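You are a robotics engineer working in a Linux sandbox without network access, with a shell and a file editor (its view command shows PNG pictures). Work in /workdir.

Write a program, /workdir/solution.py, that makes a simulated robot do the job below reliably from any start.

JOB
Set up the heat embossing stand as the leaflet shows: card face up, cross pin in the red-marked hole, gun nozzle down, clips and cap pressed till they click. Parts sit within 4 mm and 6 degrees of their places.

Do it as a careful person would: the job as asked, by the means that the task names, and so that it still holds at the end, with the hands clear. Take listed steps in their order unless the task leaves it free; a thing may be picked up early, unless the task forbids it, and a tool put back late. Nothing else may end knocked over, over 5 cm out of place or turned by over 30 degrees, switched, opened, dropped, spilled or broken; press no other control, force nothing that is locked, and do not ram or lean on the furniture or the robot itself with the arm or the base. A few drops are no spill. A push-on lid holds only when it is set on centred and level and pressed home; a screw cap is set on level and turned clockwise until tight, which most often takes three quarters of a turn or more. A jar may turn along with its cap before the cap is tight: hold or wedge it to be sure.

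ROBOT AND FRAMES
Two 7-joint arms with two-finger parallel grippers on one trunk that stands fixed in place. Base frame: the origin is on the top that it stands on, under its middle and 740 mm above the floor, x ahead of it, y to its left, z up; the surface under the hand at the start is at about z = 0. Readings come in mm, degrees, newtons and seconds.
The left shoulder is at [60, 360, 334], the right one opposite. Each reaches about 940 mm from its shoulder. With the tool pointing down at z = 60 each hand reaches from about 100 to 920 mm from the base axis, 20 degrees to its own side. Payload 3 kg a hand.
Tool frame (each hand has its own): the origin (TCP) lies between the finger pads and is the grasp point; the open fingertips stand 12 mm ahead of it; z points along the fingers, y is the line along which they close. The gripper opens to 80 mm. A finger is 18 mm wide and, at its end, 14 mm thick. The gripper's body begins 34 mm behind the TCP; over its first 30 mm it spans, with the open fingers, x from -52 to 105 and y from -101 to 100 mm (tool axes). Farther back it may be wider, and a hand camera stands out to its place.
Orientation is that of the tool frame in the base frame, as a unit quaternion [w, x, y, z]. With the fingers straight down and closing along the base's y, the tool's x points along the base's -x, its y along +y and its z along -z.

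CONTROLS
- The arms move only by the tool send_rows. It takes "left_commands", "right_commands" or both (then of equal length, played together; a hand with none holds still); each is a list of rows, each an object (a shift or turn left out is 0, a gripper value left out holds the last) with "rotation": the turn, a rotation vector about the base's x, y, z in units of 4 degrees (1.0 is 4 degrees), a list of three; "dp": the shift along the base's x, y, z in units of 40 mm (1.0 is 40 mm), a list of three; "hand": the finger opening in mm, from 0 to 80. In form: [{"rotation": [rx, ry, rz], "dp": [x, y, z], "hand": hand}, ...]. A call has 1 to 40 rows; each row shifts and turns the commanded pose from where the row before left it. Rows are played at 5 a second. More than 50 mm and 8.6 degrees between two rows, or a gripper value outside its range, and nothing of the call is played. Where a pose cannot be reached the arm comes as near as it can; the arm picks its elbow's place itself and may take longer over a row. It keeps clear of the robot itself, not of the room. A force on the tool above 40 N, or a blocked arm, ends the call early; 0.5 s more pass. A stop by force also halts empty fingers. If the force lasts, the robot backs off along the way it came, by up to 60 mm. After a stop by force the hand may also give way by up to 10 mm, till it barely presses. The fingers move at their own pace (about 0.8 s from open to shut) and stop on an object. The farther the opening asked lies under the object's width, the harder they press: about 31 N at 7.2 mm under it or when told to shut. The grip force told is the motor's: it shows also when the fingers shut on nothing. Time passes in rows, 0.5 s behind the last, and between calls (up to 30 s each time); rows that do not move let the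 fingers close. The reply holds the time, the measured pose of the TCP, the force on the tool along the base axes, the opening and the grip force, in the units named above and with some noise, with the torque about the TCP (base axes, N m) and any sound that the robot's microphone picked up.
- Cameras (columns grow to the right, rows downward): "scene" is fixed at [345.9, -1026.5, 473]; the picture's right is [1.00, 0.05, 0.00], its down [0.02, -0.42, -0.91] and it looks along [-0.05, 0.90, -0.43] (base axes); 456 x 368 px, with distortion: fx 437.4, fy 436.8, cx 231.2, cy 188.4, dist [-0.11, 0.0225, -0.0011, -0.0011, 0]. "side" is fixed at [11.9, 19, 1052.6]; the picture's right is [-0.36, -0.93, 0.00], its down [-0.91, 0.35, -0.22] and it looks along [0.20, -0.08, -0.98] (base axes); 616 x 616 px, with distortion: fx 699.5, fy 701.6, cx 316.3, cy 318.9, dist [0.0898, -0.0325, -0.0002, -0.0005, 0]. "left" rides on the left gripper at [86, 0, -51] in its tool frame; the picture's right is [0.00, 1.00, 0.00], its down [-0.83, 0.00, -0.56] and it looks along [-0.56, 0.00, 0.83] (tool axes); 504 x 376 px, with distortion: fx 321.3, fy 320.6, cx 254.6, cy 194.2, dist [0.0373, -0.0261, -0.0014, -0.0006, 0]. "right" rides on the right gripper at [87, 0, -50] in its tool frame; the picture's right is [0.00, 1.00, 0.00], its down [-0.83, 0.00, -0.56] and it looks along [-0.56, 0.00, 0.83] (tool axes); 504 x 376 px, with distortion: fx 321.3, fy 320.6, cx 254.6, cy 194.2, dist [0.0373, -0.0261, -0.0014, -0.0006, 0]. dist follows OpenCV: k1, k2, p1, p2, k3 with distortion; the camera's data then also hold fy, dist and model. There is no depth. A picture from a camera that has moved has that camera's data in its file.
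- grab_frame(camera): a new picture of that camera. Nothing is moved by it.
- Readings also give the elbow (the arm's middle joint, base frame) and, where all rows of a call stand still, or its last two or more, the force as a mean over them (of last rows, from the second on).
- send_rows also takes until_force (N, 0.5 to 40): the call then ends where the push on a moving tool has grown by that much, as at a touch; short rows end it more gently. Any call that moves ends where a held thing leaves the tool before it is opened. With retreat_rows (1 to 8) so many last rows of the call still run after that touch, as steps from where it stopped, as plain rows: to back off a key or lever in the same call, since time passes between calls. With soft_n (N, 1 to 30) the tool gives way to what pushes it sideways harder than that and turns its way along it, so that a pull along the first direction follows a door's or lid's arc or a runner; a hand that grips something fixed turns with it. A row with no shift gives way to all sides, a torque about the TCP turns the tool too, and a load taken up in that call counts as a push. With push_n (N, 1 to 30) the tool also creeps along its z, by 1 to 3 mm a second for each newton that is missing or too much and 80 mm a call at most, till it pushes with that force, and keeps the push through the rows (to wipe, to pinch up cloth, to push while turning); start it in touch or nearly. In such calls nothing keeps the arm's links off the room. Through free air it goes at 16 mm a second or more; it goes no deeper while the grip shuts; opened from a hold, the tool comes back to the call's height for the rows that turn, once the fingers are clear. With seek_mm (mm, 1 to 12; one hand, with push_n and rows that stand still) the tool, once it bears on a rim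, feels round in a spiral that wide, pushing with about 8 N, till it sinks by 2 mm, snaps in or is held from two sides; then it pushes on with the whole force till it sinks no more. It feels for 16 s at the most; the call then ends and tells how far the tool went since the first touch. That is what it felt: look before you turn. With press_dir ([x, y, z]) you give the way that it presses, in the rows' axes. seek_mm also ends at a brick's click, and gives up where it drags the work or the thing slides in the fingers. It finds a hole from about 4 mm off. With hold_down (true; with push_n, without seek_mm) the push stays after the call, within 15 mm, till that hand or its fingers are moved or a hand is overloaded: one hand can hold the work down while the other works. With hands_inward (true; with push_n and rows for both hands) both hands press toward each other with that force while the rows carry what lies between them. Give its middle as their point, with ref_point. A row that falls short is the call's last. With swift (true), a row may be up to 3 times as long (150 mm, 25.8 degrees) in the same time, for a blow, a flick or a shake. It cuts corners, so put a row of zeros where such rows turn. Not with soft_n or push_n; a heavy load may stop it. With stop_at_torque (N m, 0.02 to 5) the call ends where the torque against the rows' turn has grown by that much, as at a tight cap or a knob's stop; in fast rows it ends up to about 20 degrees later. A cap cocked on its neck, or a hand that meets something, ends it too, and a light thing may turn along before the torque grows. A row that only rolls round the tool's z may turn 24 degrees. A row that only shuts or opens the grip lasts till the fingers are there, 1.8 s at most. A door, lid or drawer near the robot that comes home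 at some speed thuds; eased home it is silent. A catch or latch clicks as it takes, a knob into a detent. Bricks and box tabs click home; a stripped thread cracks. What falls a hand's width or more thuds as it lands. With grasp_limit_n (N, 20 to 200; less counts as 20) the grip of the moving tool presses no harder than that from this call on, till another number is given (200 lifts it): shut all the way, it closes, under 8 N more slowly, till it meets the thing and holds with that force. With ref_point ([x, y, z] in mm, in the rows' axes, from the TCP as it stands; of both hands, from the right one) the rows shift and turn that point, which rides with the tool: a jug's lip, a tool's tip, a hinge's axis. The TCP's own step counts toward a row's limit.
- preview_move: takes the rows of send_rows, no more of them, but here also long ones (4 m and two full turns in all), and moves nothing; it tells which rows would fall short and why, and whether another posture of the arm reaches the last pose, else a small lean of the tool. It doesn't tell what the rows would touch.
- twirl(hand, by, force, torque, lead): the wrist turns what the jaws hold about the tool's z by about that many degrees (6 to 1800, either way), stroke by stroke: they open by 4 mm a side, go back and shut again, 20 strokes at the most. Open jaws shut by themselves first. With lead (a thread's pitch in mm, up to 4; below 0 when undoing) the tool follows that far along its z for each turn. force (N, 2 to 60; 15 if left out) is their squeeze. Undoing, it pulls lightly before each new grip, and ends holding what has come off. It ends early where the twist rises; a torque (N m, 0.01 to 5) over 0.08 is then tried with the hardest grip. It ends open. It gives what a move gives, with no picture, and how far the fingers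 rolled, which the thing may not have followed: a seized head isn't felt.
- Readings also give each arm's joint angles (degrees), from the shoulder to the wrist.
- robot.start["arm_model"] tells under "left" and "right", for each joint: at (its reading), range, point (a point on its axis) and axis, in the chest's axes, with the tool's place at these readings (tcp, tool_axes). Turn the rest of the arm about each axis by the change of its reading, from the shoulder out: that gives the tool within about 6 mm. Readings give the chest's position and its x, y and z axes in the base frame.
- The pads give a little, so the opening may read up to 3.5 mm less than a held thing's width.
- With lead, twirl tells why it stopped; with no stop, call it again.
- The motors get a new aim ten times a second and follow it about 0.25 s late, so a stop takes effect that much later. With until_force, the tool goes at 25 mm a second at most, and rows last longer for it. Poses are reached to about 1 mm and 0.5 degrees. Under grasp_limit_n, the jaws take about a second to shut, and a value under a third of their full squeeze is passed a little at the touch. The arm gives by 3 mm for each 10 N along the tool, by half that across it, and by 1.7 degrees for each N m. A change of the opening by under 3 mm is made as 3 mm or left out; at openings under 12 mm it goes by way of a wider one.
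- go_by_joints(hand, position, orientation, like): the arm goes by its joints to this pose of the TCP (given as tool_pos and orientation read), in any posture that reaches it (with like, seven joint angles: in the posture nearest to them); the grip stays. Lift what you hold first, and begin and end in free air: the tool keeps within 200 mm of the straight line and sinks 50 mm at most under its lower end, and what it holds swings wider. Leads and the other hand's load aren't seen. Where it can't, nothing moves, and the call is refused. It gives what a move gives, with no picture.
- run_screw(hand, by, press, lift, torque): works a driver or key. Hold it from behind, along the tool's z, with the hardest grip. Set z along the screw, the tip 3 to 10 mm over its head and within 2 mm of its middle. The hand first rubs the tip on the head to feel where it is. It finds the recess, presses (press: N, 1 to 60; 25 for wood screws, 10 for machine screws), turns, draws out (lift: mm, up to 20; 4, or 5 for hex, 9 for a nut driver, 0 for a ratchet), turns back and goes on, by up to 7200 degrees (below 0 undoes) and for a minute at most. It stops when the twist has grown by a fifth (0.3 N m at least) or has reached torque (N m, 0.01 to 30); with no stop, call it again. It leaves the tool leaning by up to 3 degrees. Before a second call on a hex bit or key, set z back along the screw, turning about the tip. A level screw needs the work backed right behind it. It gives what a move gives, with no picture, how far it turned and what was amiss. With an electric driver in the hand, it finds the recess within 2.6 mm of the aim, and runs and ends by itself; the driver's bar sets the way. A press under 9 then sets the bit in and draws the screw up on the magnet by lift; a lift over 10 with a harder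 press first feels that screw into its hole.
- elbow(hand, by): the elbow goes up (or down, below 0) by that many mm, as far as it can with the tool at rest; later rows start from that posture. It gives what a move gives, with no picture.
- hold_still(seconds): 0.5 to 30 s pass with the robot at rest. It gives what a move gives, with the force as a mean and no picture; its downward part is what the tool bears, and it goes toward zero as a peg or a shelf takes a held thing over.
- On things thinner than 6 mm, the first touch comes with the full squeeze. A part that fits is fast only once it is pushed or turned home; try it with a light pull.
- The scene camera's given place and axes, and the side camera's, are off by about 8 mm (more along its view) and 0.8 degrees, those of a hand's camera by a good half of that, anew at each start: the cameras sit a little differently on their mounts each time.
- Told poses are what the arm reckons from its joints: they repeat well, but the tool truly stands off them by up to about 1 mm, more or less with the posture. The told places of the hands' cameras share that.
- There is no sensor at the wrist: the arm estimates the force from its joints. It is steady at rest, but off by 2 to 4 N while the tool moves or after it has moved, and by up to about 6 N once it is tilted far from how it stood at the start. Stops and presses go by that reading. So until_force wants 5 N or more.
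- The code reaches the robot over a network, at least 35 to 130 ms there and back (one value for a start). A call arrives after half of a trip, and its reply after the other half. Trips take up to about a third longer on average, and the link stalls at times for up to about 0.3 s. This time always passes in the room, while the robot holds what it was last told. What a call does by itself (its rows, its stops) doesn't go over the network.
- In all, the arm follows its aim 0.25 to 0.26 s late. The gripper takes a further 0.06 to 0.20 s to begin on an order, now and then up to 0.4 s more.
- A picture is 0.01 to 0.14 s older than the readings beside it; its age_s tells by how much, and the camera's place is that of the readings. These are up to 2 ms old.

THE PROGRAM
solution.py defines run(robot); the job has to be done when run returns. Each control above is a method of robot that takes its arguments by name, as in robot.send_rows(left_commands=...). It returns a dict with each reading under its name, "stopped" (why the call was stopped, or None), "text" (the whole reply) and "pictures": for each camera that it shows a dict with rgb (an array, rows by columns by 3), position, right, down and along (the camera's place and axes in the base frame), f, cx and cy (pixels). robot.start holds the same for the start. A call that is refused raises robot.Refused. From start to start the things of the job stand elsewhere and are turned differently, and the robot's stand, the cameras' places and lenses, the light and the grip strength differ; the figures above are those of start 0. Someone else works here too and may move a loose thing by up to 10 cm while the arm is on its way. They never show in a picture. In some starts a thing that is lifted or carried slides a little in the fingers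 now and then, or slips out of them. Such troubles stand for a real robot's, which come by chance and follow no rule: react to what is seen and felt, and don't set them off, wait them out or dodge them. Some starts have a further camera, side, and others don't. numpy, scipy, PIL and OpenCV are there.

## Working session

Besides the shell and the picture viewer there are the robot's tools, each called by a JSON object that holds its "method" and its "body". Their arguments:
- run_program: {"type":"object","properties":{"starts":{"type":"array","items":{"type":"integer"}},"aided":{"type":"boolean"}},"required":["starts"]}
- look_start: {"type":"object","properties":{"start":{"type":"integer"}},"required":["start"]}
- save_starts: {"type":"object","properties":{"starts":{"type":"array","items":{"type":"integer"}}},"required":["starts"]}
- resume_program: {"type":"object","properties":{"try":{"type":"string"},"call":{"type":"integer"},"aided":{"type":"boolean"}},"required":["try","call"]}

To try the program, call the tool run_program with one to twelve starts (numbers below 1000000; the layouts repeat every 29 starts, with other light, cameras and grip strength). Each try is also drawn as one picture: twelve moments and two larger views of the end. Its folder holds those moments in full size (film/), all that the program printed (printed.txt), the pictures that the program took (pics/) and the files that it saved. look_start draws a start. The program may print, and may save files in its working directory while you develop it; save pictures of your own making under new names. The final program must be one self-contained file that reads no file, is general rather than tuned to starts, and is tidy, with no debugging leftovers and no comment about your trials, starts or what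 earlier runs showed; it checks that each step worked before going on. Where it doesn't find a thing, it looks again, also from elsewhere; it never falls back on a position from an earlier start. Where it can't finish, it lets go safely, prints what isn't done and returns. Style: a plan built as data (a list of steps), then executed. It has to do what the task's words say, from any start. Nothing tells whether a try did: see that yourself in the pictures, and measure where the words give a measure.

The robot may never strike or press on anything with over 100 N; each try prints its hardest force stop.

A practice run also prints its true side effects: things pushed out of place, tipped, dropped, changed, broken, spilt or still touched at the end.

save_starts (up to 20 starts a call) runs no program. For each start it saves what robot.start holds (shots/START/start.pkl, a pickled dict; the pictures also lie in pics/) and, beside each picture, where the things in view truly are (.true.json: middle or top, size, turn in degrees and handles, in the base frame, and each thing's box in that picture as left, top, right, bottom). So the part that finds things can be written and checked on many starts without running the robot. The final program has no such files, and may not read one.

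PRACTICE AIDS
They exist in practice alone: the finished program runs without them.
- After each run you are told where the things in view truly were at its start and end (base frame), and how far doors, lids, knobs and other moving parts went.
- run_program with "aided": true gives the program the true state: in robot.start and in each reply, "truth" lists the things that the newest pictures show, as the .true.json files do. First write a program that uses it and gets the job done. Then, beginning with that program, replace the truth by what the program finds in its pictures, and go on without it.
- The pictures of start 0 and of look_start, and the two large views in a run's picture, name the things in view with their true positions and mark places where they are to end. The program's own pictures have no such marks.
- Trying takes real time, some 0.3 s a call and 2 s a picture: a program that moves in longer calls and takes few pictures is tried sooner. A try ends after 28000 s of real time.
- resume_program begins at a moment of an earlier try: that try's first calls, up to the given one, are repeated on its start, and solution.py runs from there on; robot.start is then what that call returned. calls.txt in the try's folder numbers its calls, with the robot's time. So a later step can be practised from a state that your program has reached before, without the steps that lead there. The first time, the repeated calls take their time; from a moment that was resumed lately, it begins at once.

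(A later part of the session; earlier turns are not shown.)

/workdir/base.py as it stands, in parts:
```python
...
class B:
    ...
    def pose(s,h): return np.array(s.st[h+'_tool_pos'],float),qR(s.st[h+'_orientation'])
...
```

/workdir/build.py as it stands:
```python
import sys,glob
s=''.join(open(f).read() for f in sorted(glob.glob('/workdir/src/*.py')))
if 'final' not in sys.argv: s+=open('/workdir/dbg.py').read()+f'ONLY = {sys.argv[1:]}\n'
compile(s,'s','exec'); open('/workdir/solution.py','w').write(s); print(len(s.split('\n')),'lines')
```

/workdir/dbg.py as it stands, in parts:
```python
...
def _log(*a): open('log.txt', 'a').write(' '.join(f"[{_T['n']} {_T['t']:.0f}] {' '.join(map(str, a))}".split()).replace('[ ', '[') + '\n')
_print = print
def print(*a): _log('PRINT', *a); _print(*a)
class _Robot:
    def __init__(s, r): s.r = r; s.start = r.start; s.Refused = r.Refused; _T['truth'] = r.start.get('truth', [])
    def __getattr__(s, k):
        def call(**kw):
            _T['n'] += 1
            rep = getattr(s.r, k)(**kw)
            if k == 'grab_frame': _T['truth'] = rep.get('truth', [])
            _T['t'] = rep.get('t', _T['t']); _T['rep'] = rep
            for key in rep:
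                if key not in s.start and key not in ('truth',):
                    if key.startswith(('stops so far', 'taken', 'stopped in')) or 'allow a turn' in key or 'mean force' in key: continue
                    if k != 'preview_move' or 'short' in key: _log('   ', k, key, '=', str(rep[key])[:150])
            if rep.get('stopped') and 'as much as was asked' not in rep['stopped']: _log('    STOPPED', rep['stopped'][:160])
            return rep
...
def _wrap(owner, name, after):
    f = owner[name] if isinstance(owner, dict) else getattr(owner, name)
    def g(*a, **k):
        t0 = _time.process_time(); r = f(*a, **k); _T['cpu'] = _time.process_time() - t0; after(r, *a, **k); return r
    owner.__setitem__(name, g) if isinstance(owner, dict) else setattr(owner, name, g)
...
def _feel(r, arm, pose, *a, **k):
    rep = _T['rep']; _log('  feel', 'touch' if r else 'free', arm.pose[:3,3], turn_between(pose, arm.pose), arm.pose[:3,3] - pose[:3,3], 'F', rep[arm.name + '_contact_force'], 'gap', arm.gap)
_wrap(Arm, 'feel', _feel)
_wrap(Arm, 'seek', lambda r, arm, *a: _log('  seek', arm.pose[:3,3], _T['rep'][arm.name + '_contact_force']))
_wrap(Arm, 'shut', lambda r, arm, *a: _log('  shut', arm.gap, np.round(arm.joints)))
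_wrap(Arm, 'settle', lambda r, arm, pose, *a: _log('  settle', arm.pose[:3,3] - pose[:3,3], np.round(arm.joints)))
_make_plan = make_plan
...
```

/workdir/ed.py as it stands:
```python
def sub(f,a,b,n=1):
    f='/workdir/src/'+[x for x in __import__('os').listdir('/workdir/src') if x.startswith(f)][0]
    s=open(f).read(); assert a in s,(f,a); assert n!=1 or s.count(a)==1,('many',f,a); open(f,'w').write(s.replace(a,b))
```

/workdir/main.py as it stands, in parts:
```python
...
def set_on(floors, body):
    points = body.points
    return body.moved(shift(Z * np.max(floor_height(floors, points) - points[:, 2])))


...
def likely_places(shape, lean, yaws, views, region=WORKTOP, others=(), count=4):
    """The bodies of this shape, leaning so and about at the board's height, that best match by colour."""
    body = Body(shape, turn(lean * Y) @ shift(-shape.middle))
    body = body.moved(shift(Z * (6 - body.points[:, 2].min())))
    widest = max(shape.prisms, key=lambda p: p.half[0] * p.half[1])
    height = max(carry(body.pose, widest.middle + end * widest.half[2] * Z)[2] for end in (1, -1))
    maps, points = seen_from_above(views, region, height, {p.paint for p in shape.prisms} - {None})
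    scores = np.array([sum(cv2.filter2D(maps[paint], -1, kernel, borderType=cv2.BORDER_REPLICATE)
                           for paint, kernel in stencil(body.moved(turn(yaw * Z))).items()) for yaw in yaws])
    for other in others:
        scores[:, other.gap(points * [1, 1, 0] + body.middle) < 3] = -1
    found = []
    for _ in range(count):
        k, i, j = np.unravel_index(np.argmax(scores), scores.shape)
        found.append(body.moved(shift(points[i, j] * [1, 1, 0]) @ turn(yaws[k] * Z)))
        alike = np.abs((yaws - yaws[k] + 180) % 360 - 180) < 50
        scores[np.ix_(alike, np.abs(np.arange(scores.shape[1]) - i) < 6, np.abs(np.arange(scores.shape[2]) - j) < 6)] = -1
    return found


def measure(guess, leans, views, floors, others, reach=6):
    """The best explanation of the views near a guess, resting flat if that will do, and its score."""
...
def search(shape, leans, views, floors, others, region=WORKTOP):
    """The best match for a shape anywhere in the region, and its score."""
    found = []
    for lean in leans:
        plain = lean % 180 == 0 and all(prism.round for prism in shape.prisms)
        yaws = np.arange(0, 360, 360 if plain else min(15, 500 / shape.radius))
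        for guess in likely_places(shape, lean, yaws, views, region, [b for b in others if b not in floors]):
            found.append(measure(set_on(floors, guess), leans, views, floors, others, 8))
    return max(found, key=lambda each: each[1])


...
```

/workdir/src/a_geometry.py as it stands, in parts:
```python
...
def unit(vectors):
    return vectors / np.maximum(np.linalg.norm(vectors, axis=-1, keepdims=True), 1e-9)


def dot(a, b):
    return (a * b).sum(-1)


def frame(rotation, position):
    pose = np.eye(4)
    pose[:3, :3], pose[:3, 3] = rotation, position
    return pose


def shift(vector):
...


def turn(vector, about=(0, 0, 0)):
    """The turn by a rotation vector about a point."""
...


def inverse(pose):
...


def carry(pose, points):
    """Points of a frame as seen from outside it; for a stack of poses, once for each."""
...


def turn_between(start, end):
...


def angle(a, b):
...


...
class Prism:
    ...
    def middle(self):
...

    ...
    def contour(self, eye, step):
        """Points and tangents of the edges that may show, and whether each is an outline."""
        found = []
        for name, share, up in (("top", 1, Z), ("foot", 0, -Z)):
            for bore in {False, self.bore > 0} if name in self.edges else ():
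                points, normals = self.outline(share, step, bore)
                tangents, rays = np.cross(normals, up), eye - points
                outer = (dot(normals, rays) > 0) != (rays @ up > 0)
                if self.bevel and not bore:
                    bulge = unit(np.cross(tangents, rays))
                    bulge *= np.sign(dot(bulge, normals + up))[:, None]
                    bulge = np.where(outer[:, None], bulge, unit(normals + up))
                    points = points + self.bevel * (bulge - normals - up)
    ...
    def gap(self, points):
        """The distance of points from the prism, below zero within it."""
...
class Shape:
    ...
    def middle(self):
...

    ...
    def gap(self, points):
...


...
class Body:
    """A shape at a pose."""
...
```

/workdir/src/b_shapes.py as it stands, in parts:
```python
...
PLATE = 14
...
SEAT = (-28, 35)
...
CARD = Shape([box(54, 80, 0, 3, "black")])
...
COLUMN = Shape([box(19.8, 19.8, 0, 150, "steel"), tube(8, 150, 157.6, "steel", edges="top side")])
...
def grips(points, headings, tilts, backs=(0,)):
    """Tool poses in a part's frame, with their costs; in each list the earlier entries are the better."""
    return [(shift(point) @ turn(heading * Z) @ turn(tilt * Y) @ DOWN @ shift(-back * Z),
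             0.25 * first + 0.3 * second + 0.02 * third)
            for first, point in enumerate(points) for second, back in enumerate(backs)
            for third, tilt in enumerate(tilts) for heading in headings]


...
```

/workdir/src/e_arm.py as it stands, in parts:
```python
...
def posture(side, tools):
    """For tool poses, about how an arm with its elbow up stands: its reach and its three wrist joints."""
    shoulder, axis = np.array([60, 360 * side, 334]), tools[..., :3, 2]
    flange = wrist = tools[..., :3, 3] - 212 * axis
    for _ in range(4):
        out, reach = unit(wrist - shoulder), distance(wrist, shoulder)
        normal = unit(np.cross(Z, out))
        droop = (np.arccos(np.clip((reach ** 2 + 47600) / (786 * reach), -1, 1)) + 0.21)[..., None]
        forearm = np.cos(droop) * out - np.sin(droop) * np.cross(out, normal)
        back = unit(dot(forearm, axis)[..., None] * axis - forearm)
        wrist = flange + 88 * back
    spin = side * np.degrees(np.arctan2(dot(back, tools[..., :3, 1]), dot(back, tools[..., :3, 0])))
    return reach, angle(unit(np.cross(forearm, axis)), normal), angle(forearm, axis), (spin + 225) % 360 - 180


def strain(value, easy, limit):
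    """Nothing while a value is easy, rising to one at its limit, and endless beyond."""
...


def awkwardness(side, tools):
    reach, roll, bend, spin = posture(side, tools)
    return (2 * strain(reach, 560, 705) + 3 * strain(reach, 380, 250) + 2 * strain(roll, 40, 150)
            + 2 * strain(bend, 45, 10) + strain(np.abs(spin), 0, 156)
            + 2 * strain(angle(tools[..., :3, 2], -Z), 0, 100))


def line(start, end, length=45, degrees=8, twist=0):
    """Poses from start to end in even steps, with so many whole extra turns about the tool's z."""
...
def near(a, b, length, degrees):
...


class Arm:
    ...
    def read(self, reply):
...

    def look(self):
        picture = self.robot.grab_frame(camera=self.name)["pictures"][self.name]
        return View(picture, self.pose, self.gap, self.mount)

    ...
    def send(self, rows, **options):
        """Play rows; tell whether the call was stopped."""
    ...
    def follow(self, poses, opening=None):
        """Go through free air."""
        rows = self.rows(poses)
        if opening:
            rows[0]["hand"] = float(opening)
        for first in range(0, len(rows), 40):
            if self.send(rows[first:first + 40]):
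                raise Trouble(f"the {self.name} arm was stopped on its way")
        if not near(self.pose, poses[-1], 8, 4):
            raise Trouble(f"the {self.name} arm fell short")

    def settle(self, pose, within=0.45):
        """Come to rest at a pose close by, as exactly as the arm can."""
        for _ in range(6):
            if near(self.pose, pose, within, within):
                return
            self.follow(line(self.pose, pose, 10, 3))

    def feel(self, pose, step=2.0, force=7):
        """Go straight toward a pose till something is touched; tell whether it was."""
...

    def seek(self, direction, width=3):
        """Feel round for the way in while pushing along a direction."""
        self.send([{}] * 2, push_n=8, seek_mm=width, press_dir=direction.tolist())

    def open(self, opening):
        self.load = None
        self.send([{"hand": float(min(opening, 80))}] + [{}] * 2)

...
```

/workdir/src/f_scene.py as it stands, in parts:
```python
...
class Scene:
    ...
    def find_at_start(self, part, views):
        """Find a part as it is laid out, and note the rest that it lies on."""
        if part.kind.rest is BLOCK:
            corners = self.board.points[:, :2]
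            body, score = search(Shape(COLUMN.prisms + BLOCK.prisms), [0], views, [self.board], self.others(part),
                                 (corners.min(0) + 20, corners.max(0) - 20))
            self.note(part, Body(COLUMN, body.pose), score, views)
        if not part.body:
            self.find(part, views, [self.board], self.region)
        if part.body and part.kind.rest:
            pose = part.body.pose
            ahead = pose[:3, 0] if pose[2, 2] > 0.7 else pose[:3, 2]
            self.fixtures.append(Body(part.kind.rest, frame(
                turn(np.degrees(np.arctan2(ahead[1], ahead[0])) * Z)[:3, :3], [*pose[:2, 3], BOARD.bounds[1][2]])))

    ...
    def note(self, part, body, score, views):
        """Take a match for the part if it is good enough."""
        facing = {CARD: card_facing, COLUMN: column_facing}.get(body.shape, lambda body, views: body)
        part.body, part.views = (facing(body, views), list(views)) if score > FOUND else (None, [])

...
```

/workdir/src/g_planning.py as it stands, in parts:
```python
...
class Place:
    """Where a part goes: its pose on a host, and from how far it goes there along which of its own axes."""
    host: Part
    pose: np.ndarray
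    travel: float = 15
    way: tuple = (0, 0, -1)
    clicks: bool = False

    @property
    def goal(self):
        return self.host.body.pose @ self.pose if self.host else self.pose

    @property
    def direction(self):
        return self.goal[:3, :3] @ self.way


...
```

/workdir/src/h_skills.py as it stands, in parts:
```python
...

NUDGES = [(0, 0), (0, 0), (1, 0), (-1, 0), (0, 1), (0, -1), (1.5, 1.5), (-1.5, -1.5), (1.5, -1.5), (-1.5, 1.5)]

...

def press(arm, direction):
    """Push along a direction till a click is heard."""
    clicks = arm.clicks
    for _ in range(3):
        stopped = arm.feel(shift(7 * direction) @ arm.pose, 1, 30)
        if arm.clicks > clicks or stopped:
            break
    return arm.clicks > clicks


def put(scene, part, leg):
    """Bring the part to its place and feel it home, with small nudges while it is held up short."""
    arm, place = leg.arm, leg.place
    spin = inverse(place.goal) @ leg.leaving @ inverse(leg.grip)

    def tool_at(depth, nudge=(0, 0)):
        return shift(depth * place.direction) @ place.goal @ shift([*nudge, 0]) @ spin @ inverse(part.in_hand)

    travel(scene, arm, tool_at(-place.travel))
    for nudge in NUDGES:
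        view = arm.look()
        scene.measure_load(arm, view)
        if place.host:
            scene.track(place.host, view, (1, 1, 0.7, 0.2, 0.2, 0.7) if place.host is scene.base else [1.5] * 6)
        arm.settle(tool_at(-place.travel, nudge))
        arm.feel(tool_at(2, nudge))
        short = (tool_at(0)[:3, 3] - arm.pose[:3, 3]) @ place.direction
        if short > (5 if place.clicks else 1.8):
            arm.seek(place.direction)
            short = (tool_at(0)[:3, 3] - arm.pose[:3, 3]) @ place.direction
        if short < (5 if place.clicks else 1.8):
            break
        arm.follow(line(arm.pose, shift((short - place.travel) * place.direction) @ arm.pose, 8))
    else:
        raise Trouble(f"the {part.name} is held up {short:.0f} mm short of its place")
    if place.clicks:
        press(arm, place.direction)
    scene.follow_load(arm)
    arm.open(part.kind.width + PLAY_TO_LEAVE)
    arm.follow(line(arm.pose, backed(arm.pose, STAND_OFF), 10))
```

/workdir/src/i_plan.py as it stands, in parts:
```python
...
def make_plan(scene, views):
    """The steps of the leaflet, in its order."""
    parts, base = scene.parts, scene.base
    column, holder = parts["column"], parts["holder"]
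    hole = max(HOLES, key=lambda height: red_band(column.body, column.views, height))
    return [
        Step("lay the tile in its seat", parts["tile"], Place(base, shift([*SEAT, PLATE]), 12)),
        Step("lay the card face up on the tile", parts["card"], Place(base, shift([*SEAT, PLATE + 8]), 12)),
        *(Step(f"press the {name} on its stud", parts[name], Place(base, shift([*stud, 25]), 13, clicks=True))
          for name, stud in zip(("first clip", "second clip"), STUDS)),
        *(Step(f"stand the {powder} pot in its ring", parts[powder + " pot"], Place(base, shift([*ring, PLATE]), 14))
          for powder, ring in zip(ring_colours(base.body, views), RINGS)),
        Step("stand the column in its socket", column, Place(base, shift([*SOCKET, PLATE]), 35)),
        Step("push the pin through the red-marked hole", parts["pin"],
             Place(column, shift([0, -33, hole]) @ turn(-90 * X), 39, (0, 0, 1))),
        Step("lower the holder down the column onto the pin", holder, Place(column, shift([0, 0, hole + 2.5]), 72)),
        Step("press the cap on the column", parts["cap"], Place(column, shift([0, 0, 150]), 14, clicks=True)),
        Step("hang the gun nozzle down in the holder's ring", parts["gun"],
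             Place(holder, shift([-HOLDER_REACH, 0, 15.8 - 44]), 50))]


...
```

```bash
cd /workdir; grep -v " find " runs/012_start1/log.txt | cut -c1-220 | head -60
```

```text
[27 44] leg tile left [549. 155. 24.] tilt 8 cam 175 -> [402. -65. 38.] tilt 8 cam 90 1.7s
[31 78] refine tile e[0. 0.2 -0. ] lean 0.0/0 yaw -95.2/175 0.85 13
[31 78] leg tile left [549. 155. 24.] tilt 8 cam 175 -> [402. -65. 38.] tilt 8 cam 90 1.8s
[35 85] feel free [550. 154.9 28.5] [-0.2 -0.1 -0.3] [0.2 -0.2 -0.1] F [1.7, -0.4, -0.4] gap 70.1
[36 86] feel free [549.2 155.4 23.5] [-0. 0.4 -0.3] [0.1 0.2 -0.2] F [1.3, 0.2, -0.5] gap 70.1
[37 88] shut 55.2 [12. 33. 9. 123. -5. 32. 20.]
[39 93] load tile e[-0.9 -1.5 0.4] lean 0.3/0 yaw -179.2/90 0.67
[39 93] track base e[-0.5 -0.4 -0.4] lean 0.0/0 yaw 0.4/-90 0.47
[45 98] settle [0.6 0.2 -0.3] [28. 33. 23. 121. -30. 39. -16.]
[46 101] feel free [402.3 -65.7 37.9] [-0.1 -0.1 -0.1] [0.1 -0.6 2.3] F [1.2, 2.1, 2.9] gap 55.2
[49 104] refine tile e[-1.1 -1.4 0.1] lean 0.0/0 yaw -179.9/90 0.86 1
[49 104] leg card right [380. 205. 28.] tilt 0 cam -90 -> [401. -66. 42.] tilt 0 cam -90 0.1s
[54 115] refine card e[-0.2 0.3 -1.7] lean 0.0/0 yaw -0.0/-90 0.87 13
[54 115] leg card right [380. 205. 27.] tilt 0 cam -90 -> [401. -66. 42.] tilt 0 cam -90 0.1s
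[58 120] feel free [379.7 205.1 31.7] [-0.5 0. 0. ] [-0.1 -0.2 -0.6] F [0.4, 1.6, 2.8] gap 67.9
[59 122] feel free [380. 205. 27.2] [0.2 0.3 0. ] [0.2 -0.3 -0.1] F [0.5, 0.3, 2.7] gap 67.9
[60 124] shut 53.3 [45. 45. 16. 102. -20. 36. -18.]
[62 128] load card e[-0.2 0.4 -1. ] lean 0.5/1 yaw 0.7/-89 0.59
[62 128] track base e[-0.3 0.3 -0.9] lean 0.1/0 yaw 0.2/-90 0.55
[68 133] settle [0.4 -0.8 -0.5] [27. 19. 11. 146. -14. 16. -40.]
[69 135] feel touch [401.5 -65.2 43.6] [-0.4 -0.2 -0. ] [-0.2 0.2 4.9] F [-2.1, -0.6, 2.2] gap 53.3
[70 143] send_rows the right tool went since the first touch = [-6.8, 6.8, -0.1]
[70 143] seek [394.5 -58.2 43.4] [-2.1, -7.2, 8.4]
[72 144] load card e[-0.6 0.9 -1.2] lean 0.3/1 yaw 0.4/-90 0.71
[72 144] track base e[-0. 0.2 -1.2] lean 0.1/0 yaw -0.1/-90 0.58
[78 150] settle [0.3 -0.3 -0. ] [26. 19. 12. 145. -14. 16. -39.]
[79 152] feel touch [402.1 -65.6 43.5] [0.1 -0. -0. ] [-0. -0.3 5.1] F [0.3, -1.4, 3.0] gap 53.3
[80 160] send_rows the right tool went since the first touch = [-1.2, 2.6, -0.2]
[80 160] STOPPED stopped in row 2 (right hand): the force on the tool passed its limit at 40 N (the readings are from after the stop); the commanded pose is now the measured one
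[80 160] seek [401. -62.9 43.1] [-0.8, -2.5, 0.5]
[82 161] load card e[-0.6 0.8 -1. ] lean 0.6/1 yaw -0.9/-91 0.64
[82 161] track base e[-0.2 0.5 -1.3] lean 0.2/0 yaw -0.2/-90 0.59
[83 162] settle [0.4 0.2 -0. ] [26. 20. 12. 145. -14. 16. -39.]
[84 164] feel touch [403.8 -65.2 43.4] [0.1 0.1 0.3] [0.7 -0.1 5.2] F [-0.9, 0.3, 2.2] gap 53.3
[85 173] send_rows the right tool went since the first touch = [6.9, -4.0, 0.0]
[85 173] seek [410.7 -69.1 43.3] [2.0, 4.2, 8.3]
[87 174] load card e[0.1 0. -1.2] lean 0.2/0 yaw -0.7/-91 0.67
[87 174] track base e[-0.1 0.6 -1.5] lean 0.2/0 yaw -0.1/-90 0.65
[89 177] settle [0. 0. 0.3] [26. 19. 12. 145. -14. 16. -39.]
[90 179] feel touch [400.9 -64.6 43.3] [-0.1 0.1 0.4] [-0.3 0.3 5.5] F [0.5, -0.7, 1.2] gap 53.3
[91 185] send_rows the right tool went since the first touch = [-7.6, 4.2, -0.1]
[91 185] seek [393.1 -60.6 43. ] [-2.8, -4.8, 9.6]
[93 186] load card e[-0.4 -0.4 0. ] lean 0.3/1 yaw -0.5/-90 0.72
[93 186] track base e[-0. 0.3 -1.5] lean 0.3/0 yaw -0.2/-90 0.59
[94 188] settle [-0.3 0.1 0.1] [26. 20. 12. 145. -15. 15. -39.]
[95 190] feel touch [403.1 -63.5 43.7] [0.1 0. 0.2] [0.5 0.1 6.1] F [-0.8, -1.0, 1.8] gap 53.3
[96 201] send_rows the right tool went since the first touch = [-11.2, -1.1, -0.7]
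[96 201] seek [392.2 -64.6 42.9] [6.1, -4.8, 9.8]
[98 202] load card e[-0. -0.1 -0.4] lean 0.9/1 yaw 0.4/-90 0.78
[98 202] track base e[-0.1 0.3 -1.4] lean 0.3/0 yaw -0.2/-90 0.59
[104 208] settle [-0.4 0.6 -0.2] [26. 19. 12. 145. -15. 16. -38.]
[105 210] feel touch [403.3 -65.6 43.2] [-0.1 0.1 0.2] [1. 0.3 5.1] F [-0.3, -0.2, 1.8] gap 53.3
[106 228] send_rows the right tool went since the first touch = [3.1, -4.2, 0.3]
[106 228] seek [406.1 -70. 43.4] [7.9, 2.5, 7.0]
[108 229] load card e[-0.4 0.1 -0.8] lean 0.5/0 yaw 0.5/-90 0.63
[108 229] track base e[-0.2 0.5 -1.5] lean 0.3/0 yaw -0.2/-90 0.66
[111 232] settle [-0.1 0.1 0.4] [24. 20. 14. 145. -16. 16. -38.]
[112 234] feel touch [402.7 -63.4 43.4] [0.4 0. 0.1] [-0.9 -0.1 5.5] F [-2.0, 0.0, 0.7] gap 53.3
[113 246] send_rows the right tool went since the first touch = [-8.4, -3.1, -0.6]
[113 246] seek [394.5 -66.6 42.5] [6.4, -4.1, 9.1]
```

```bash
cd /workdir; python3 - <<'E'
from ed import sub
sub('e','''        back = unit(dot(forearm, axis)[..., None] * axis - forearm)
''','''        back = unit(dot(forearm, axis)[..., None] * axis - forearm + 0.7 * np.cross(normal, axis))
''')
sub('e','''    return reach, angle(unit(np.cross(forearm, axis)), normal), angle(forearm, axis), (spin + 225) % 360 - 180
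''','''    bend = np.degrees(np.arctan2(-dot(forearm, back), dot(forearm, axis)))
    return reach, angle(np.cross(axis, back), normal), bend, (spin + 225) % 360 - 180
''')
sub('e','2 * strain(bend, 45, 10)','3 * strain(bend, 25, -24)')
sub('e','''    def seek(self, direction, width=3):
        """Feel round for the way in while pushing along a direction."""
        self.send([{}] * 2, push_n=8, seek_mm=width, press_dir=direction.tolist())
''','''    def wiggle(self, axes):
        """Bear lightly along the third axis and circle a little, so that a part held up on a rim drops in."""
        pressed = shift(2 * axes[:, 2]) @ self.pose
        self.send(self.rows([shift(radius * axes @ [np.cos(phase), np.sin(phase), 0])
                             @ turn(0.6 * radius * np.sin(1.5 * phase) * axes[:, 2], pressed[:3, 3]) @ pressed
                             for radius in (0.7, 1.4) for phase in np.arange(10) * np.pi / 5] + [pressed]),
                  until_force=20)
''')
sub('e','''        picture = self.robot.grab_frame(camera=self.name)["pictures"][self.name]
''','''        self.send([{}] * 2)
        picture = self.read(self.robot.grab_frame(camera=self.name))["pictures"][self.name]
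''')
sub('e','''    def settle(self, pose, within=0.45):
        """Come to rest at a pose close by, as exactly as the arm can."""
        for _ in range(6):
            if near(self.pose, pose, within, within):
                return
            self.follow(line(self.pose, pose, 10, 3))
''','''    def settle(self, pose, tip):
        """Come to rest at a pose close by, as exactly as the arm can at this point of the tool's frame."""
        for within in np.arange(0.4, 0.9, 0.07):
            if near(self.pose @ shift(tip), pose @ shift(tip), within, within):
                return
            rows = self.rows(line(self.pose, pose, 10, 3))
            self.send(rows + [{}])
''')
sub('g','''    clicks: bool = False
''','''    clicks: bool = False
    slack: float = 1.8
''')
sub('h','''NUDGES = [(0, 0), (0, 0), (1, 0), (-1, 0), (0, 1), (0, -1), (1.5, 1.5), (-1.5, -1.5), (1.5, -1.5), (-1.5, 1.5)]''',
'''NUDGES = [(0, 0), (0, 0), (1.5, 0), (-1.5, 0), (0, 1.5), (0, -1.5), (2, 2), (-2, -2), (2, -2), (-2, 2)]''')
sub('h','''        arm.settle(tool_at(-place.travel, nudge))
        arm.feel(tool_at(2, nudge))
        short = (tool_at(0)[:3, 3] - arm.pose[:3, 3]) @ place.direction
        if short > (5 if place.clicks else 1.8):
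            arm.seek(place.direction)
            short = (tool_at(0)[:3, 3] - arm.pose[:3, 3]) @ place.direction
        if short < (5 if place.clicks else 1.8):
            break
''','''        arm.settle(tool_at(-place.travel, nudge), carry(part.in_hand, part.kind.shape.middle + tip))
        short = feel_home(arm, tool_at(0, nudge), place)
        if short < place.slack:
            break
''')
sub('h','''    def tool_at(''','''    tip = np.ptp(part.kind.shape.bounds, axis=0) / 2 * place.way

    def tool_at(''')
sub('h','''    spin = inverse(place.goal) @ leg.leaving @ inverse(leg.grip)

''','''    spin = inverse(place.goal) @ leg.leaving @ inverse(leg.grip)
''')
sub('h','''def put(scene''','''def feel_home(arm, home, place):
    """Go on toward the tool's pose at the place while there is headway; tell how far short it ends."""
    direction, before = place.direction, np.inf
    across = unit(np.cross(direction, [0.9, 0.1, 0.1]))
    for _ in range(6):
        left = (home[:3, 3] - arm.pose[:3, 3]) @ direction
        arm.feel(shift((left + 2) * direction) @ arm.pose, force=7 if np.isinf(before) else 10)
        short = (home[:3, 3] - arm.pose[:3, 3]) @ direction
        if short < place.slack or short > before - 1:
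            break
        before = short
        arm.wiggle(np.c_[across, np.cross(direction, across), direction])
    return short


def put(scene''')
sub('i','shift([*SEAT, PLATE + 8]), 12))','shift([*SEAT, PLATE + 8]), 12, slack=4.5))')
sub('i','13, clicks=True','13, clicks=True, slack=5')
sub('i','14, clicks=True','14, clicks=True, slack=5')
s=open('dbg.py').read()
s=s.replace("_wrap(Arm, 'seek', lambda r, arm, *a: _log('  seek'","_wrap(Arm, 'wiggle', lambda r, arm, *a: _log('  wiggle'")
s=s.replace("arm.gap, np.round(arm.joints)))","arm.gap, np.round(arm.joints), np.round(posture(arm.side, arm.pose)) - [0,0,0,45]))")
s=s.replace("pose[:3,3], np.round(arm.joints)))","pose[:3,3], np.round(arm.joints), np.round(posture(arm.side, arm.pose)) - [0,0,0,45]))")
s=s.replace("_log('  feel', 'touch' if r else 'free', arm.pose[:3,3], turn_between(pose, arm.pose),","r and _log('  feel', 'touch' if r else 'free',")
s=s.replace("_wrap(Arm, 'feel', _feel)","_wrap(Arm, 'feel', _feel)\n_wrap(globals(), 'feel_home', lambda r, *a: _log(f'  short {r:.1f}'))")
s=s.replace("if k != 'preview_move' or 'short' in key:","if 'force on the tool' not in key and (k != 'preview_move' or 'short' in key):")
open('dbg.py','w').write(s)
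E
python3 build.py
```

```text
1541 lines
```

{"method": "run_program", "body": {"starts": [1], "aided": true}}

```text
start 1: the program ran to its end; ended at 5 s after 4 calls; force stops 0; side effects: none; picture: runs/013_start1/film.png
truly, at the start (base frame, mm): gold powder pot middle [225.0, -139.0, 28.0], turned -62.0 degrees; copper powder pot middle [235.0, -192.0, 28.0], turned -88.0 degrees; silver powder pot middle [164.0, -110.0, 19.0], turned 80.0 degrees; white tile middle [549.0, 155.0, 13.0], turned 175.0 degrees; powdered card middle [380.0, 205.0, 20.0], turned -90.0 degrees; square column middle [490.0, 85.0, 88.0], turned -90.0 degrees; cross pin middle [406.0, -288.0, 18.0], turned 152.0 degrees; holder arm middle [372.0, 95.0, 25.0], turned -90.0 degrees; cordless heat gun middle [496.0, -360.0, 32.0], turned -180.0 degrees; red clip middle [184.0, 184.0, 9.0], turned 178.0 degrees; red clip middle [306.0, 264.0, 18.0], turned 46.0 degrees; column cap middle [251.0, 53.0, 17.0], turned 21.0 degrees; heat stand leaflet middle [676.0, -145.0, 133.0], turned -89.0 degrees; napkin middle [431.0, 461.0, 27.0], its own corners [[329.0, 567.0, 45.0], [367.0, 430.0, 0.0], [522.0, 366.0, 8.0], [581.0, 447.0, 15.0]], 23% lying open; stand base middle [430.0, -100.0, 31.0], turned -90.0 degrees; purple project board middle [385.0, -100.0, 16.0], turned -90.0 degrees
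truly, at the end (base frame, mm): gold powder pot middle [225.0, -139.0, 28.0], turned -62.0 degrees; copper powder pot middle [235.0, -192.0, 28.0], turned -88.0 degrees; silver powder pot middle [164.0, -110.0, 19.0], turned 80.0 degrees; white tile middle [549.0, 155.0, 13.0], turned 175.0 degrees; powdered card middle [380.0, 205.0, 20.0], turned -90.0 degrees; square column middle [490.0, 85.0, 88.0], turned -90.0 degrees; cross pin middle [406.0, -288.0, 18.0], turned 152.0 degrees; holder arm middle [372.0, 95.0, 25.0], turned -90.0 degrees; cordless heat gun middle [496.0, -360.0, 32.0], turned -180.0 degrees; red clip middle [184.0, 184.0, 9.0], turned 178.0 degrees; red clip middle [306.0, 264.0, 18.0], turned 46.0 degrees; column cap middle [251.0, 53.0, 17.0], turned 21.0 degrees; napkin middle [431.0, 461.0, 27.0], its own corners [[329.0, 567.0, 45.0], [367.0, 430.0, 0.0], [522.0, 366.0, 8.0], [581.0, 447.0, 15.0]], 23% lying open
```

```bash
cd /workdir; cat runs/013_start1/log.txt
```

```text
[4 5] EXC ^^^^^^^^^^^^^^^^^^^^^^^^^^^^^^^^^^^^^^^^^^^^^^^ File "solution.py", line 1244, in look_from return arm.look() ~~~~~~~~^^ File "solution.py", line 1504, in g t0 = _time.process_time(); r = f(*a, **k); _T['cpu'] = _time.process_time() - t0; after(r, *a, **k); return r ~^^^^^^^^^ File "solution.py", line 874, in look picture = self.read(self.robot.grab_frame(camera=self.name))["pictures"][self.name] ~~~~~~~~~^^^^^^^^^^^^^^^^^^^^^^^^^^^^^^^^^^^^^^^^^ File "solution.py", line 866, in read w, x, y, z = reply[self.name + "_orientation"] ~~~~~^^^^^^^^^^^^^^^^^^^^^^^^^^^^ KeyError: 'left_orientation'
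[4 5] cpu 0.41756993
```

```bash
cd /workdir; python3 - <<'E'
from ed import sub
sub('e','self.read(self.robot.grab_frame(camera=self.name))["pictures"]','self.robot.grab_frame(camera=self.name)["pictures"]')
E
python3 build.py
```

```text
1541 lines
```

{"method": "run_program", "body": {"starts": [1], "aided": true}}

```text
start 1: the program ran to its end; ended at 195 s after 104 calls; force stops 0; side effects: none; picture: runs/014_start1/film.png
truly, at the start (base frame, mm): gold powder pot middle [225.0, -139.0, 28.0], turned -62.0 degrees; copper powder pot middle [235.0, -192.0, 28.0], turned -88.0 degrees; silver powder pot middle [164.0, -110.0, 19.0], turned 80.0 degrees; white tile middle [549.0, 155.0, 13.0], turned 175.0 degrees; powdered card middle [380.0, 205.0, 20.0], turned -90.0 degrees; square column middle [490.0, 85.0, 88.0], turned -90.0 degrees; cross pin middle [406.0, -288.0, 18.0], turned 152.0 degrees; holder arm middle [372.0, 95.0, 25.0], turned -90.0 degrees; cordless heat gun middle [496.0, -360.0, 32.0], turned -180.0 degrees; red clip middle [184.0, 184.0, 9.0], turned 178.0 degrees; red clip middle [306.0, 264.0, 18.0], turned 46.0 degrees; column cap middle [251.0, 53.0, 17.0], turned 21.0 degrees; heat stand leaflet middle [676.0, -145.0, 133.0], turned -89.0 degrees; napkin middle [431.0, 461.0, 27.0], its own corners [[329.0, 567.0, 45.0], [367.0, 430.0, 0.0], [522.0, 366.0, 8.0], [581.0, 447.0, 15.0]], 23% lying open; stand base middle [430.0, -100.0, 31.0], turned -90.0 degrees; purple project board middle [385.0, -100.0, 16.0], turned -90.0 degrees
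truly, at the end (base frame, mm): gold powder pot middle [225.0, -139.0, 28.0], turned -62.0 degrees; copper powder pot middle [235.0, -192.0, 28.0], turned -88.0 degrees; silver powder pot middle [164.0, -110.0, 19.0], turned 80.0 degrees; white tile middle [402.0, -64.0, 27.0], turned 90.0 degrees; powdered card middle [402.0, -65.0, 33.0], turned -89.0 degrees; square column middle [490.0, 85.0, 88.0], turned -90.0 degrees; cross pin middle [406.0, -288.0, 18.0], turned 155.0 degrees; holder arm middle [372.0, 95.0, 25.0], turned -90.0 degrees; cordless heat gun middle [496.0, -360.0, 32.0], turned -180.0 degrees; red clip middle [184.0, 184.0, 9.0], turned 178.0 degrees; red clip middle [402.0, -118.0, 44.0], turned -44.0 degrees; column cap middle [251.0, 53.0, 17.0], turned 21.0 degrees; stand base middle [430.0, -100.0, 31.0], turned -90.0 degrees; purple project board middle [385.0, -100.0, 16.0], turned -90.0 degrees; heat stand leaflet middle [676.0, -145.0, 133.0], turned -89.0 degrees
press the first clip on its stud: the right arm fell short
```

```bash
cd /workdir; grep -v " find " runs/014_start1/log.txt | cut -c1-200 | head -120
```

```text
[39 56] leg tile left [559. 155. 23.] tilt 0 cam 175 -> [402. -75. 37.] tilt 0 cam 90 1.5s
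[44 89] refine tile e[-0.1 0.1 -0. ] lean 0.0/0 yaw -95.2/175 0.81 13
[44 89] leg tile left [559. 154. 23.] tilt 0 cam 175 -> [402. -75. 37.] tilt 0 cam 90 1.7s
[50 99] shut 55.4 [14. 32. 7. 127. -10. 21. 25.] [462. 0. 21. 18.]
[53 104] load tile e[-0.8 -1.4 0.8] lean 0.7/0 yaw -179.4/90 0.69
[53 104] track base e[-0.6 -0.6 -0.4] lean 0.0/0 yaw 0.4/-90 0.49
[55 107] settle [0.4 0. 0.1] [28. 32. 21. 125. -26. 26. -20.] [468. 0. 25. -38.]
[56 109] feel touch [-0.5 0.7 7.5] F [-0.4, 1.4, 0.2] gap 55.4
[57 114] wiggle [402.1 -73.8 40.4] [1.2, 2.1, 0.2]
[58 115] short 0.2
[62 120] refine tile e[-1.3 -0.5 0.1] lean 0.0/0 yaw 180.0/90 0.88 1
[62 120] leg card right [380. 206. 27.] tilt 0 cam -90 -> [401. -66. 42.] tilt 0 cam -90 0.1s
[68 132] refine card e[0.1 0.5 -1.8] lean 0.0/0 yaw 0.1/-90 0.85 13
[68 132] leg card right [380. 205. 27.] tilt 0 cam -90 -> [401. -66. 42.] tilt 0 cam -90 0.1s
[74 140] shut 53.3 [45. 45. 16. 102. -20. 36. -17.] [570. 0. 35. -30.]
[77 145] load card e[0.5 0.9 -1.6] lean 0.2/0 yaw 0.6/-89 0.59
[77 145] track base e[0.2 -0. -1. ] lean 0.1/0 yaw 0.2/-90 0.53
[78 147] settle [0. -0.1 0.2] [27. 19. 12. 145. -14. 16. -40.] [370. 0. 17. -50.]
[79 149] feel touch [0.2 0.7 4.8] F [0.4, 0.0, 2.5] gap 53.3
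[79 149] short 2.8
[83 153] refine card e[1.1 -0.6 0.1] lean 0.0/0 yaw 0.4/-89 0.59 1
[83 153] leg first clip right [305. 264. 28.] tilt 10 cam -20 -> [402. -118. 53.] tilt 10 cam -90 5.9s
[88 164] refine first clip e[-0.6 0.2 -0. ] lean 0.0/0 0.48 13
[88 164] leg first clip right [305. 264. 28.] tilt 10 cam -20 -> [402. -118. 53.] tilt 10 cam -110 5.8s
[95 178] shut 16.3 [51. 50. 22. 94. -40. 45. -64.] [590. 12. 38. -83.]
[98 183] load first clip e[0.1 -0.8 -0.3] lean 0.4/1 0.62
[98 183] track base e[0.3 -0.1 -0.9] lean 0.1/0 yaw 0.0/-90 0.66
[99 185] settle [0.1 0.2 -0. ] [27. 15. 8. 146. -16. 28. -20.] [366. 6. 28. -29.]
[100 187] feel touch [-0.2 -0.4 4. ] F [-1.6, -0.5, 2.3] gap 16.3
[100 187] short 2.0
[102 191] send_rows heard = snap
[104 195] PRINT press the first clip on its stud: the right arm fell short
[104 195] EXC Trouble('the right arm fell short')
[104 195] cpu 51.580759253
```

```bash
cd /workdir; python3 - <<'E'
from ed import sub
sub('b','''             0.25 * first + 0.3 * second + 0.02 * third)
            for first, point in enumerate(points) for second, back in enumerate(backs)
            for third, tilt in enumerate(tilts) for heading in headings]''','''             0.25 * first + 0.3 * second + 0.015 * abs(abs(tilt) - tilts[0]))
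            for first, point in enumerate(points) for second, back in enumerate(backs)
            for tilt in tilts for heading in headings]''')
sub('e','''        if not near(self.pose, poses[-1], 8, 4):
''','''        if not near(self.pose, poses[-1], 4, 2) and near(self.pose, poses[-1], 30, 10):
            self.send(self.rows(line(self.pose, poses[-1], 10)) + [{}])
        if not near(self.pose, poses[-1], 6, 3):
''')
sub('e','''    def open(self''','''    def press(self, direction):
        """Push along a direction in small steps till a click is heard, then ease off; tell whether one was."""
        start, clicks = self.pose, self.clicks
        step = {"dp": (direction / 40).tolist()}
        for depth in range(2, 24, 2):
            if self.send([step] * 2):
                break
            if self.clicks > clicks:
                lead = depth - (self.pose[:3, 3] - start[:3, 3]) @ direction
                self.send([{"dp": (-lead / 40 * direction).tolist()}, {}])
                break
        return self.clicks > clicks

    def open(self''')
s=open('src/h_skills.py').read()
a=s.index('def press('); b=s.index('def feel_home')
open('src/h_skills.py','w').write(s[:a]+s[b:])
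sub('h','press(arm, place.direction)','arm.press(place.direction)')
s=open('dbg.py').read()
s=s.replace("_log('   ', k, key, '=', str(rep[key])[:150])","_log('   ', k, key, '=', str(rep[key])[:150], *([rep['left_contact_force'][2], rep['right_contact_force'][2]] if key == 'heard' else []))")
open('dbg.py','w').write(s)
E
python3 build.py
```

```text
1546 lines
```

{"method": "run_program", "body": {"starts": [1], "aided": true}}

```text
start 1: the program ran to its end; ended at 201 s after 112 calls; force stops 0; side effects: none; picture: runs/015_start1/film.png
truly, at the start (base frame, mm): gold powder pot middle [225.0, -139.0, 28.0], turned -62.0 degrees; copper powder pot middle [235.0, -192.0, 28.0], turned -88.0 degrees; silver powder pot middle [164.0, -110.0, 19.0], turned 80.0 degrees; white tile middle [549.0, 155.0, 13.0], turned 175.0 degrees; powdered card middle [380.0, 205.0, 20.0], turned -90.0 degrees; square column middle [490.0, 85.0, 88.0], turned -90.0 degrees; cross pin middle [406.0, -288.0, 18.0], turned 152.0 degrees; holder arm middle [372.0, 95.0, 25.0], turned -90.0 degrees; cordless heat gun middle [496.0, -360.0, 32.0], turned -180.0 degrees; red clip middle [184.0, 184.0, 9.0], turned 178.0 degrees; red clip middle [306.0, 264.0, 18.0], turned 46.0 degrees; column cap middle [251.0, 53.0, 17.0], turned 21.0 degrees; heat stand leaflet middle [676.0, -145.0, 133.0], turned -89.0 degrees; napkin middle [431.0, 461.0, 27.0], its own corners [[329.0, 567.0, 45.0], [367.0, 430.0, 0.0], [522.0, 366.0, 8.0], [581.0, 447.0, 15.0]], 23% lying open; stand base middle [430.0, -100.0, 31.0], turned -90.0 degrees; purple project board middle [385.0, -100.0, 16.0], turned -90.0 degrees
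truly, at the end (base frame, mm): gold powder pot middle [225.0, -139.0, 28.0], turned -62.0 degrees; copper powder pot middle [235.0, -192.0, 28.0], turned -88.0 degrees; silver powder pot middle [164.0, -110.0, 19.0], turned 80.0 degrees; white tile middle [402.0, -65.0, 27.0], turned 90.0 degrees; powdered card middle [403.0, -65.0, 33.0], turned -90.0 degrees; square column middle [490.0, 85.0, 88.0], turned -90.0 degrees; cross pin middle [406.0, -288.0, 18.0], turned 154.0 degrees; holder arm middle [372.0, 95.0, 25.0], turned -90.0 degrees; cordless heat gun middle [496.0, -360.0, 32.0], turned -180.0 degrees; red clip middle [184.0, 184.0, 9.0], turned 178.0 degrees; red clip middle [402.0, -118.0, 44.0], turned 16.0 degrees; column cap middle [251.0, 53.0, 17.0], turned 21.0 degrees; napkin middle [431.0, 461.0, 27.0], its own corners [[329.0, 567.0, 45.0], [367.0, 430.0, 0.0], [522.0, 366.0, 8.0], [581.0, 447.0, 15.0]], 23% lying open; purple project board middle [385.0, -100.0, 16.0], turned -90.0 degrees; stand base middle [430.0, -100.0, 31.0], turned -90.0 degrees
press the second clip on its stud: the second clip is not where it was
```

```bash
cd /workdir; grep -v " find " runs/015_start1/log.txt | cut -c1-200 | tail -n +22 | head -120
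```

```text
[86 158] refine first clip e[-0.5 0. -0. ] lean 0.0/0 0.50 13
[86 158] leg first clip right [306. 264. 26.] tilt 0 cam -70 -> [402. -118. 51.] tilt 0 cam -100 5.5s
[92 171] shut 16.6 [50. 50. 21. 96. -25. 40. -27.] [591. 0. 37. -42.]
[95 176] load first clip e[0.5 -0.3 -0.3] lean 0.3/0 0.68
[95 176] track base e[0.1 -0.2 -0.6] lean 0.0/0 yaw 0.1/-90 0.72
[96 177] settle [-0.2 0.1 -0.2] [18. 14. 15. 151. -14. 16. -34.] [338. 0. 16. -45.]
[97 180] feel touch [0.5 -0.3 3.6] F [-1.6, -0.7, 0.9] gap 16.6
[97 180] short 1.6
[102 185] send_rows heard = snap 0.0 28.7
[107 190] refine first clip e[0.2 -1. 0. ] lean 0.0/0 0.76 1
[107 190] leg second clip right [305. 264. 26.] tilt 0 cam -62 -> [402. -12. 51.] tilt 0 cam -100 5.0s
[112 200] PRINT press the second clip on its stud: the second clip is not where it was
[112 200] EXC Trouble('the second clip is not where it was')
[112 200] cpu 58.795991816
```

```bash
cd /workdir; python3 - <<'E'
from ed import sub
sub('d','''        scores[:, other.gap(points * [1, 1, 0] + body.middle) < 3] = -1
''','''        scores[:, other.gap(points * [1, 1, 0] + other.middle * Z) < 8] = -1
''')
sub('d','''    found = []
    for lean in leans:
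''','''    found, things = [(None, 0)], [other for other in others if other not in floors]
    for lean in leans:
''')
sub('d','''        for guess in likely_places(shape, lean, yaws, views, region, [b for b in others if b not in floors]):
            found.append(measure(set_on(floors, guess), leans, views, floors, others, 8))
''','''        for guess in likely_places(shape, lean, yaws, views, region, things, 5):
            body, score = measure(set_on(floors, guess), leans, views, floors, others, 8)
            if all(thing.gap(body.middle[None]) > 2 for thing in things):
                found.append((body, score))
''')
sub('f','''        facing = {CARD: card_facing, COLUMN: column_facing}.get(body.shape, lambda body, views: body)
''','''        facing = {CARD: card_facing, COLUMN: column_facing}.get(part.kind.shape, lambda body, views: body)
''')
sub('f','self.note(part, Body(COLUMN, body.pose), score, views)','self.note(part, body, score, views)')
E
python3 build.py
```

```text
1548 lines
```

{"method": "run_program", "body": {"starts": [1], "aided": true}}

```text
start 1: the program ran to its end; ended at 110 s after 52 calls; force stops 0; side effects: stand tile is still touched; stand base is still touched; picture: runs/016_start1/film.png
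truly, at the start (base frame, mm): gold powder pot middle [225.0, -139.0, 28.0], turned -62.0 degrees; copper powder pot middle [235.0, -192.0, 28.0], turned -88.0 degrees; silver powder pot middle [164.0, -110.0, 19.0], turned 80.0 degrees; white tile middle [549.0, 155.0, 13.0], turned 175.0 degrees; powdered card middle [380.0, 205.0, 20.0], turned -90.0 degrees; square column middle [490.0, 85.0, 88.0], turned -90.0 degrees; cross pin middle [406.0, -288.0, 18.0], turned 152.0 degrees; holder arm middle [372.0, 95.0, 25.0], turned -90.0 degrees; cordless heat gun middle [496.0, -360.0, 32.0], turned -180.0 degrees; red clip middle [184.0, 184.0, 9.0], turned 178.0 degrees; red clip middle [306.0, 264.0, 18.0], turned 46.0 degrees; column cap middle [251.0, 53.0, 17.0], turned 21.0 degrees; heat stand leaflet middle [676.0, -145.0, 133.0], turned -89.0 degrees; napkin middle [431.0, 461.0, 27.0], its own corners [[329.0, 567.0, 45.0], [367.0, 430.0, 0.0], [522.0, 366.0, 8.0], [581.0, 447.0, 15.0]], 23% lying open; stand base middle [430.0, -100.0, 31.0], turned -90.0 degrees; purple project board middle [385.0, -100.0, 16.0], turned -90.0 degrees
truly, at the end (base frame, mm): gold powder pot middle [225.0, -139.0, 28.0], turned -62.0 degrees; copper powder pot middle [235.0, -192.0, 28.0], turned -88.0 degrees; silver powder pot middle [164.0, -110.0, 19.0], turned 80.0 degrees; white tile middle [400.0, -62.0, 308.0], turned -89.0 degrees; powdered card middle [380.0, 205.0, 20.0], turned -90.0 degrees; square column middle [490.0, 85.0, 88.0], turned -90.0 degrees; cross pin middle [406.0, -288.0, 18.0], turned 152.0 degrees; holder arm middle [372.0, 95.0, 25.0], turned -90.0 degrees; cordless heat gun middle [496.0, -360.0, 32.0], turned -180.0 degrees; red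 clip middle [184.0, 184.0, 9.0], turned 178.0 degrees; red clip middle [306.0, 264.0, 18.0], turned 46.0 degrees; column cap middle [251.0, 53.0, 17.0], turned 21.0 degrees; stand base middle [430.0, -100.0, 31.0], turned -90.0 degrees; purple project board middle [385.0, -100.0, 16.0], turned -90.0 degrees; heat stand leaflet middle [676.0, -145.0, 133.0], turned -89.0 degrees
lay the tile in its seat: the left arm was stopped on its way
```

```bash
cd /workdir; grep -v " find " runs/016_start1/log.txt | cut -c1-200 | tail -n +32 | head -120
```

```text
(no output)
```

```bash
cd /workdir; cut -c1-300 runs/016_start1/log.txt | tail -n 12
```

```text
[39 56] find copper pot e[-0.1 -0. -0.2] lean 0.0/0
[39 56] find silver pot e[0.1 -0.5 -0.2] lean 0.0/0
[39 56] find cap e[-0.1 0.1 -1.3] lean 0.0/0
[39 56] leg tile left [559. 155. 23.] tilt 0 cam 175 -> [402. -75. 36.] tilt 0 cam 90 1.7s
[44 91] refine tile e[-0.2 -0.3 -0. ] lean 0.0/0 yaw 84.8/175 0.83 13
[44 91] leg tile left [559. 154. 23.] tilt 0 cam 175 -> [402. -75. 36.] tilt 0 cam 90 1.7s
[51 102] shut 55.4 [14. 32. 7. 127. -10. 21. 24.] [462. 0. 21. 17.]
[52 110] send_rows the left wrist leant on something, up to 49 N =
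[52 110] STOPPED stopped in row 34 (left hand): the arm was blocked; the commanded pose is now the measured one
[52 110] PRINT lay the tile in its seat: the left arm was stopped on its way
[52 110] EXC Trouble('the left arm was stopped on its way')
[52 110] cpu 43.763272431
```

```bash
cd /workdir; ls runs/016_start1/film; tail -3 runs/016_start1/calls.txt; python3 -c "
import cv2; print(cv2.imread('runs/016_start1/film.png').shape)"
```

```text
00_0s.png
01_5s.png
02_18s.png
03_23s.png
04_30s.png
05_37s.png
06_50s.png
07_56s.png
08_86s.png
09_93s.png
10_110s.png
11_110s.png
50 99.9 s send_rows
51 101.9 s send_rows
52 109.9 s send_rows
(1000, 1280, 3)
```

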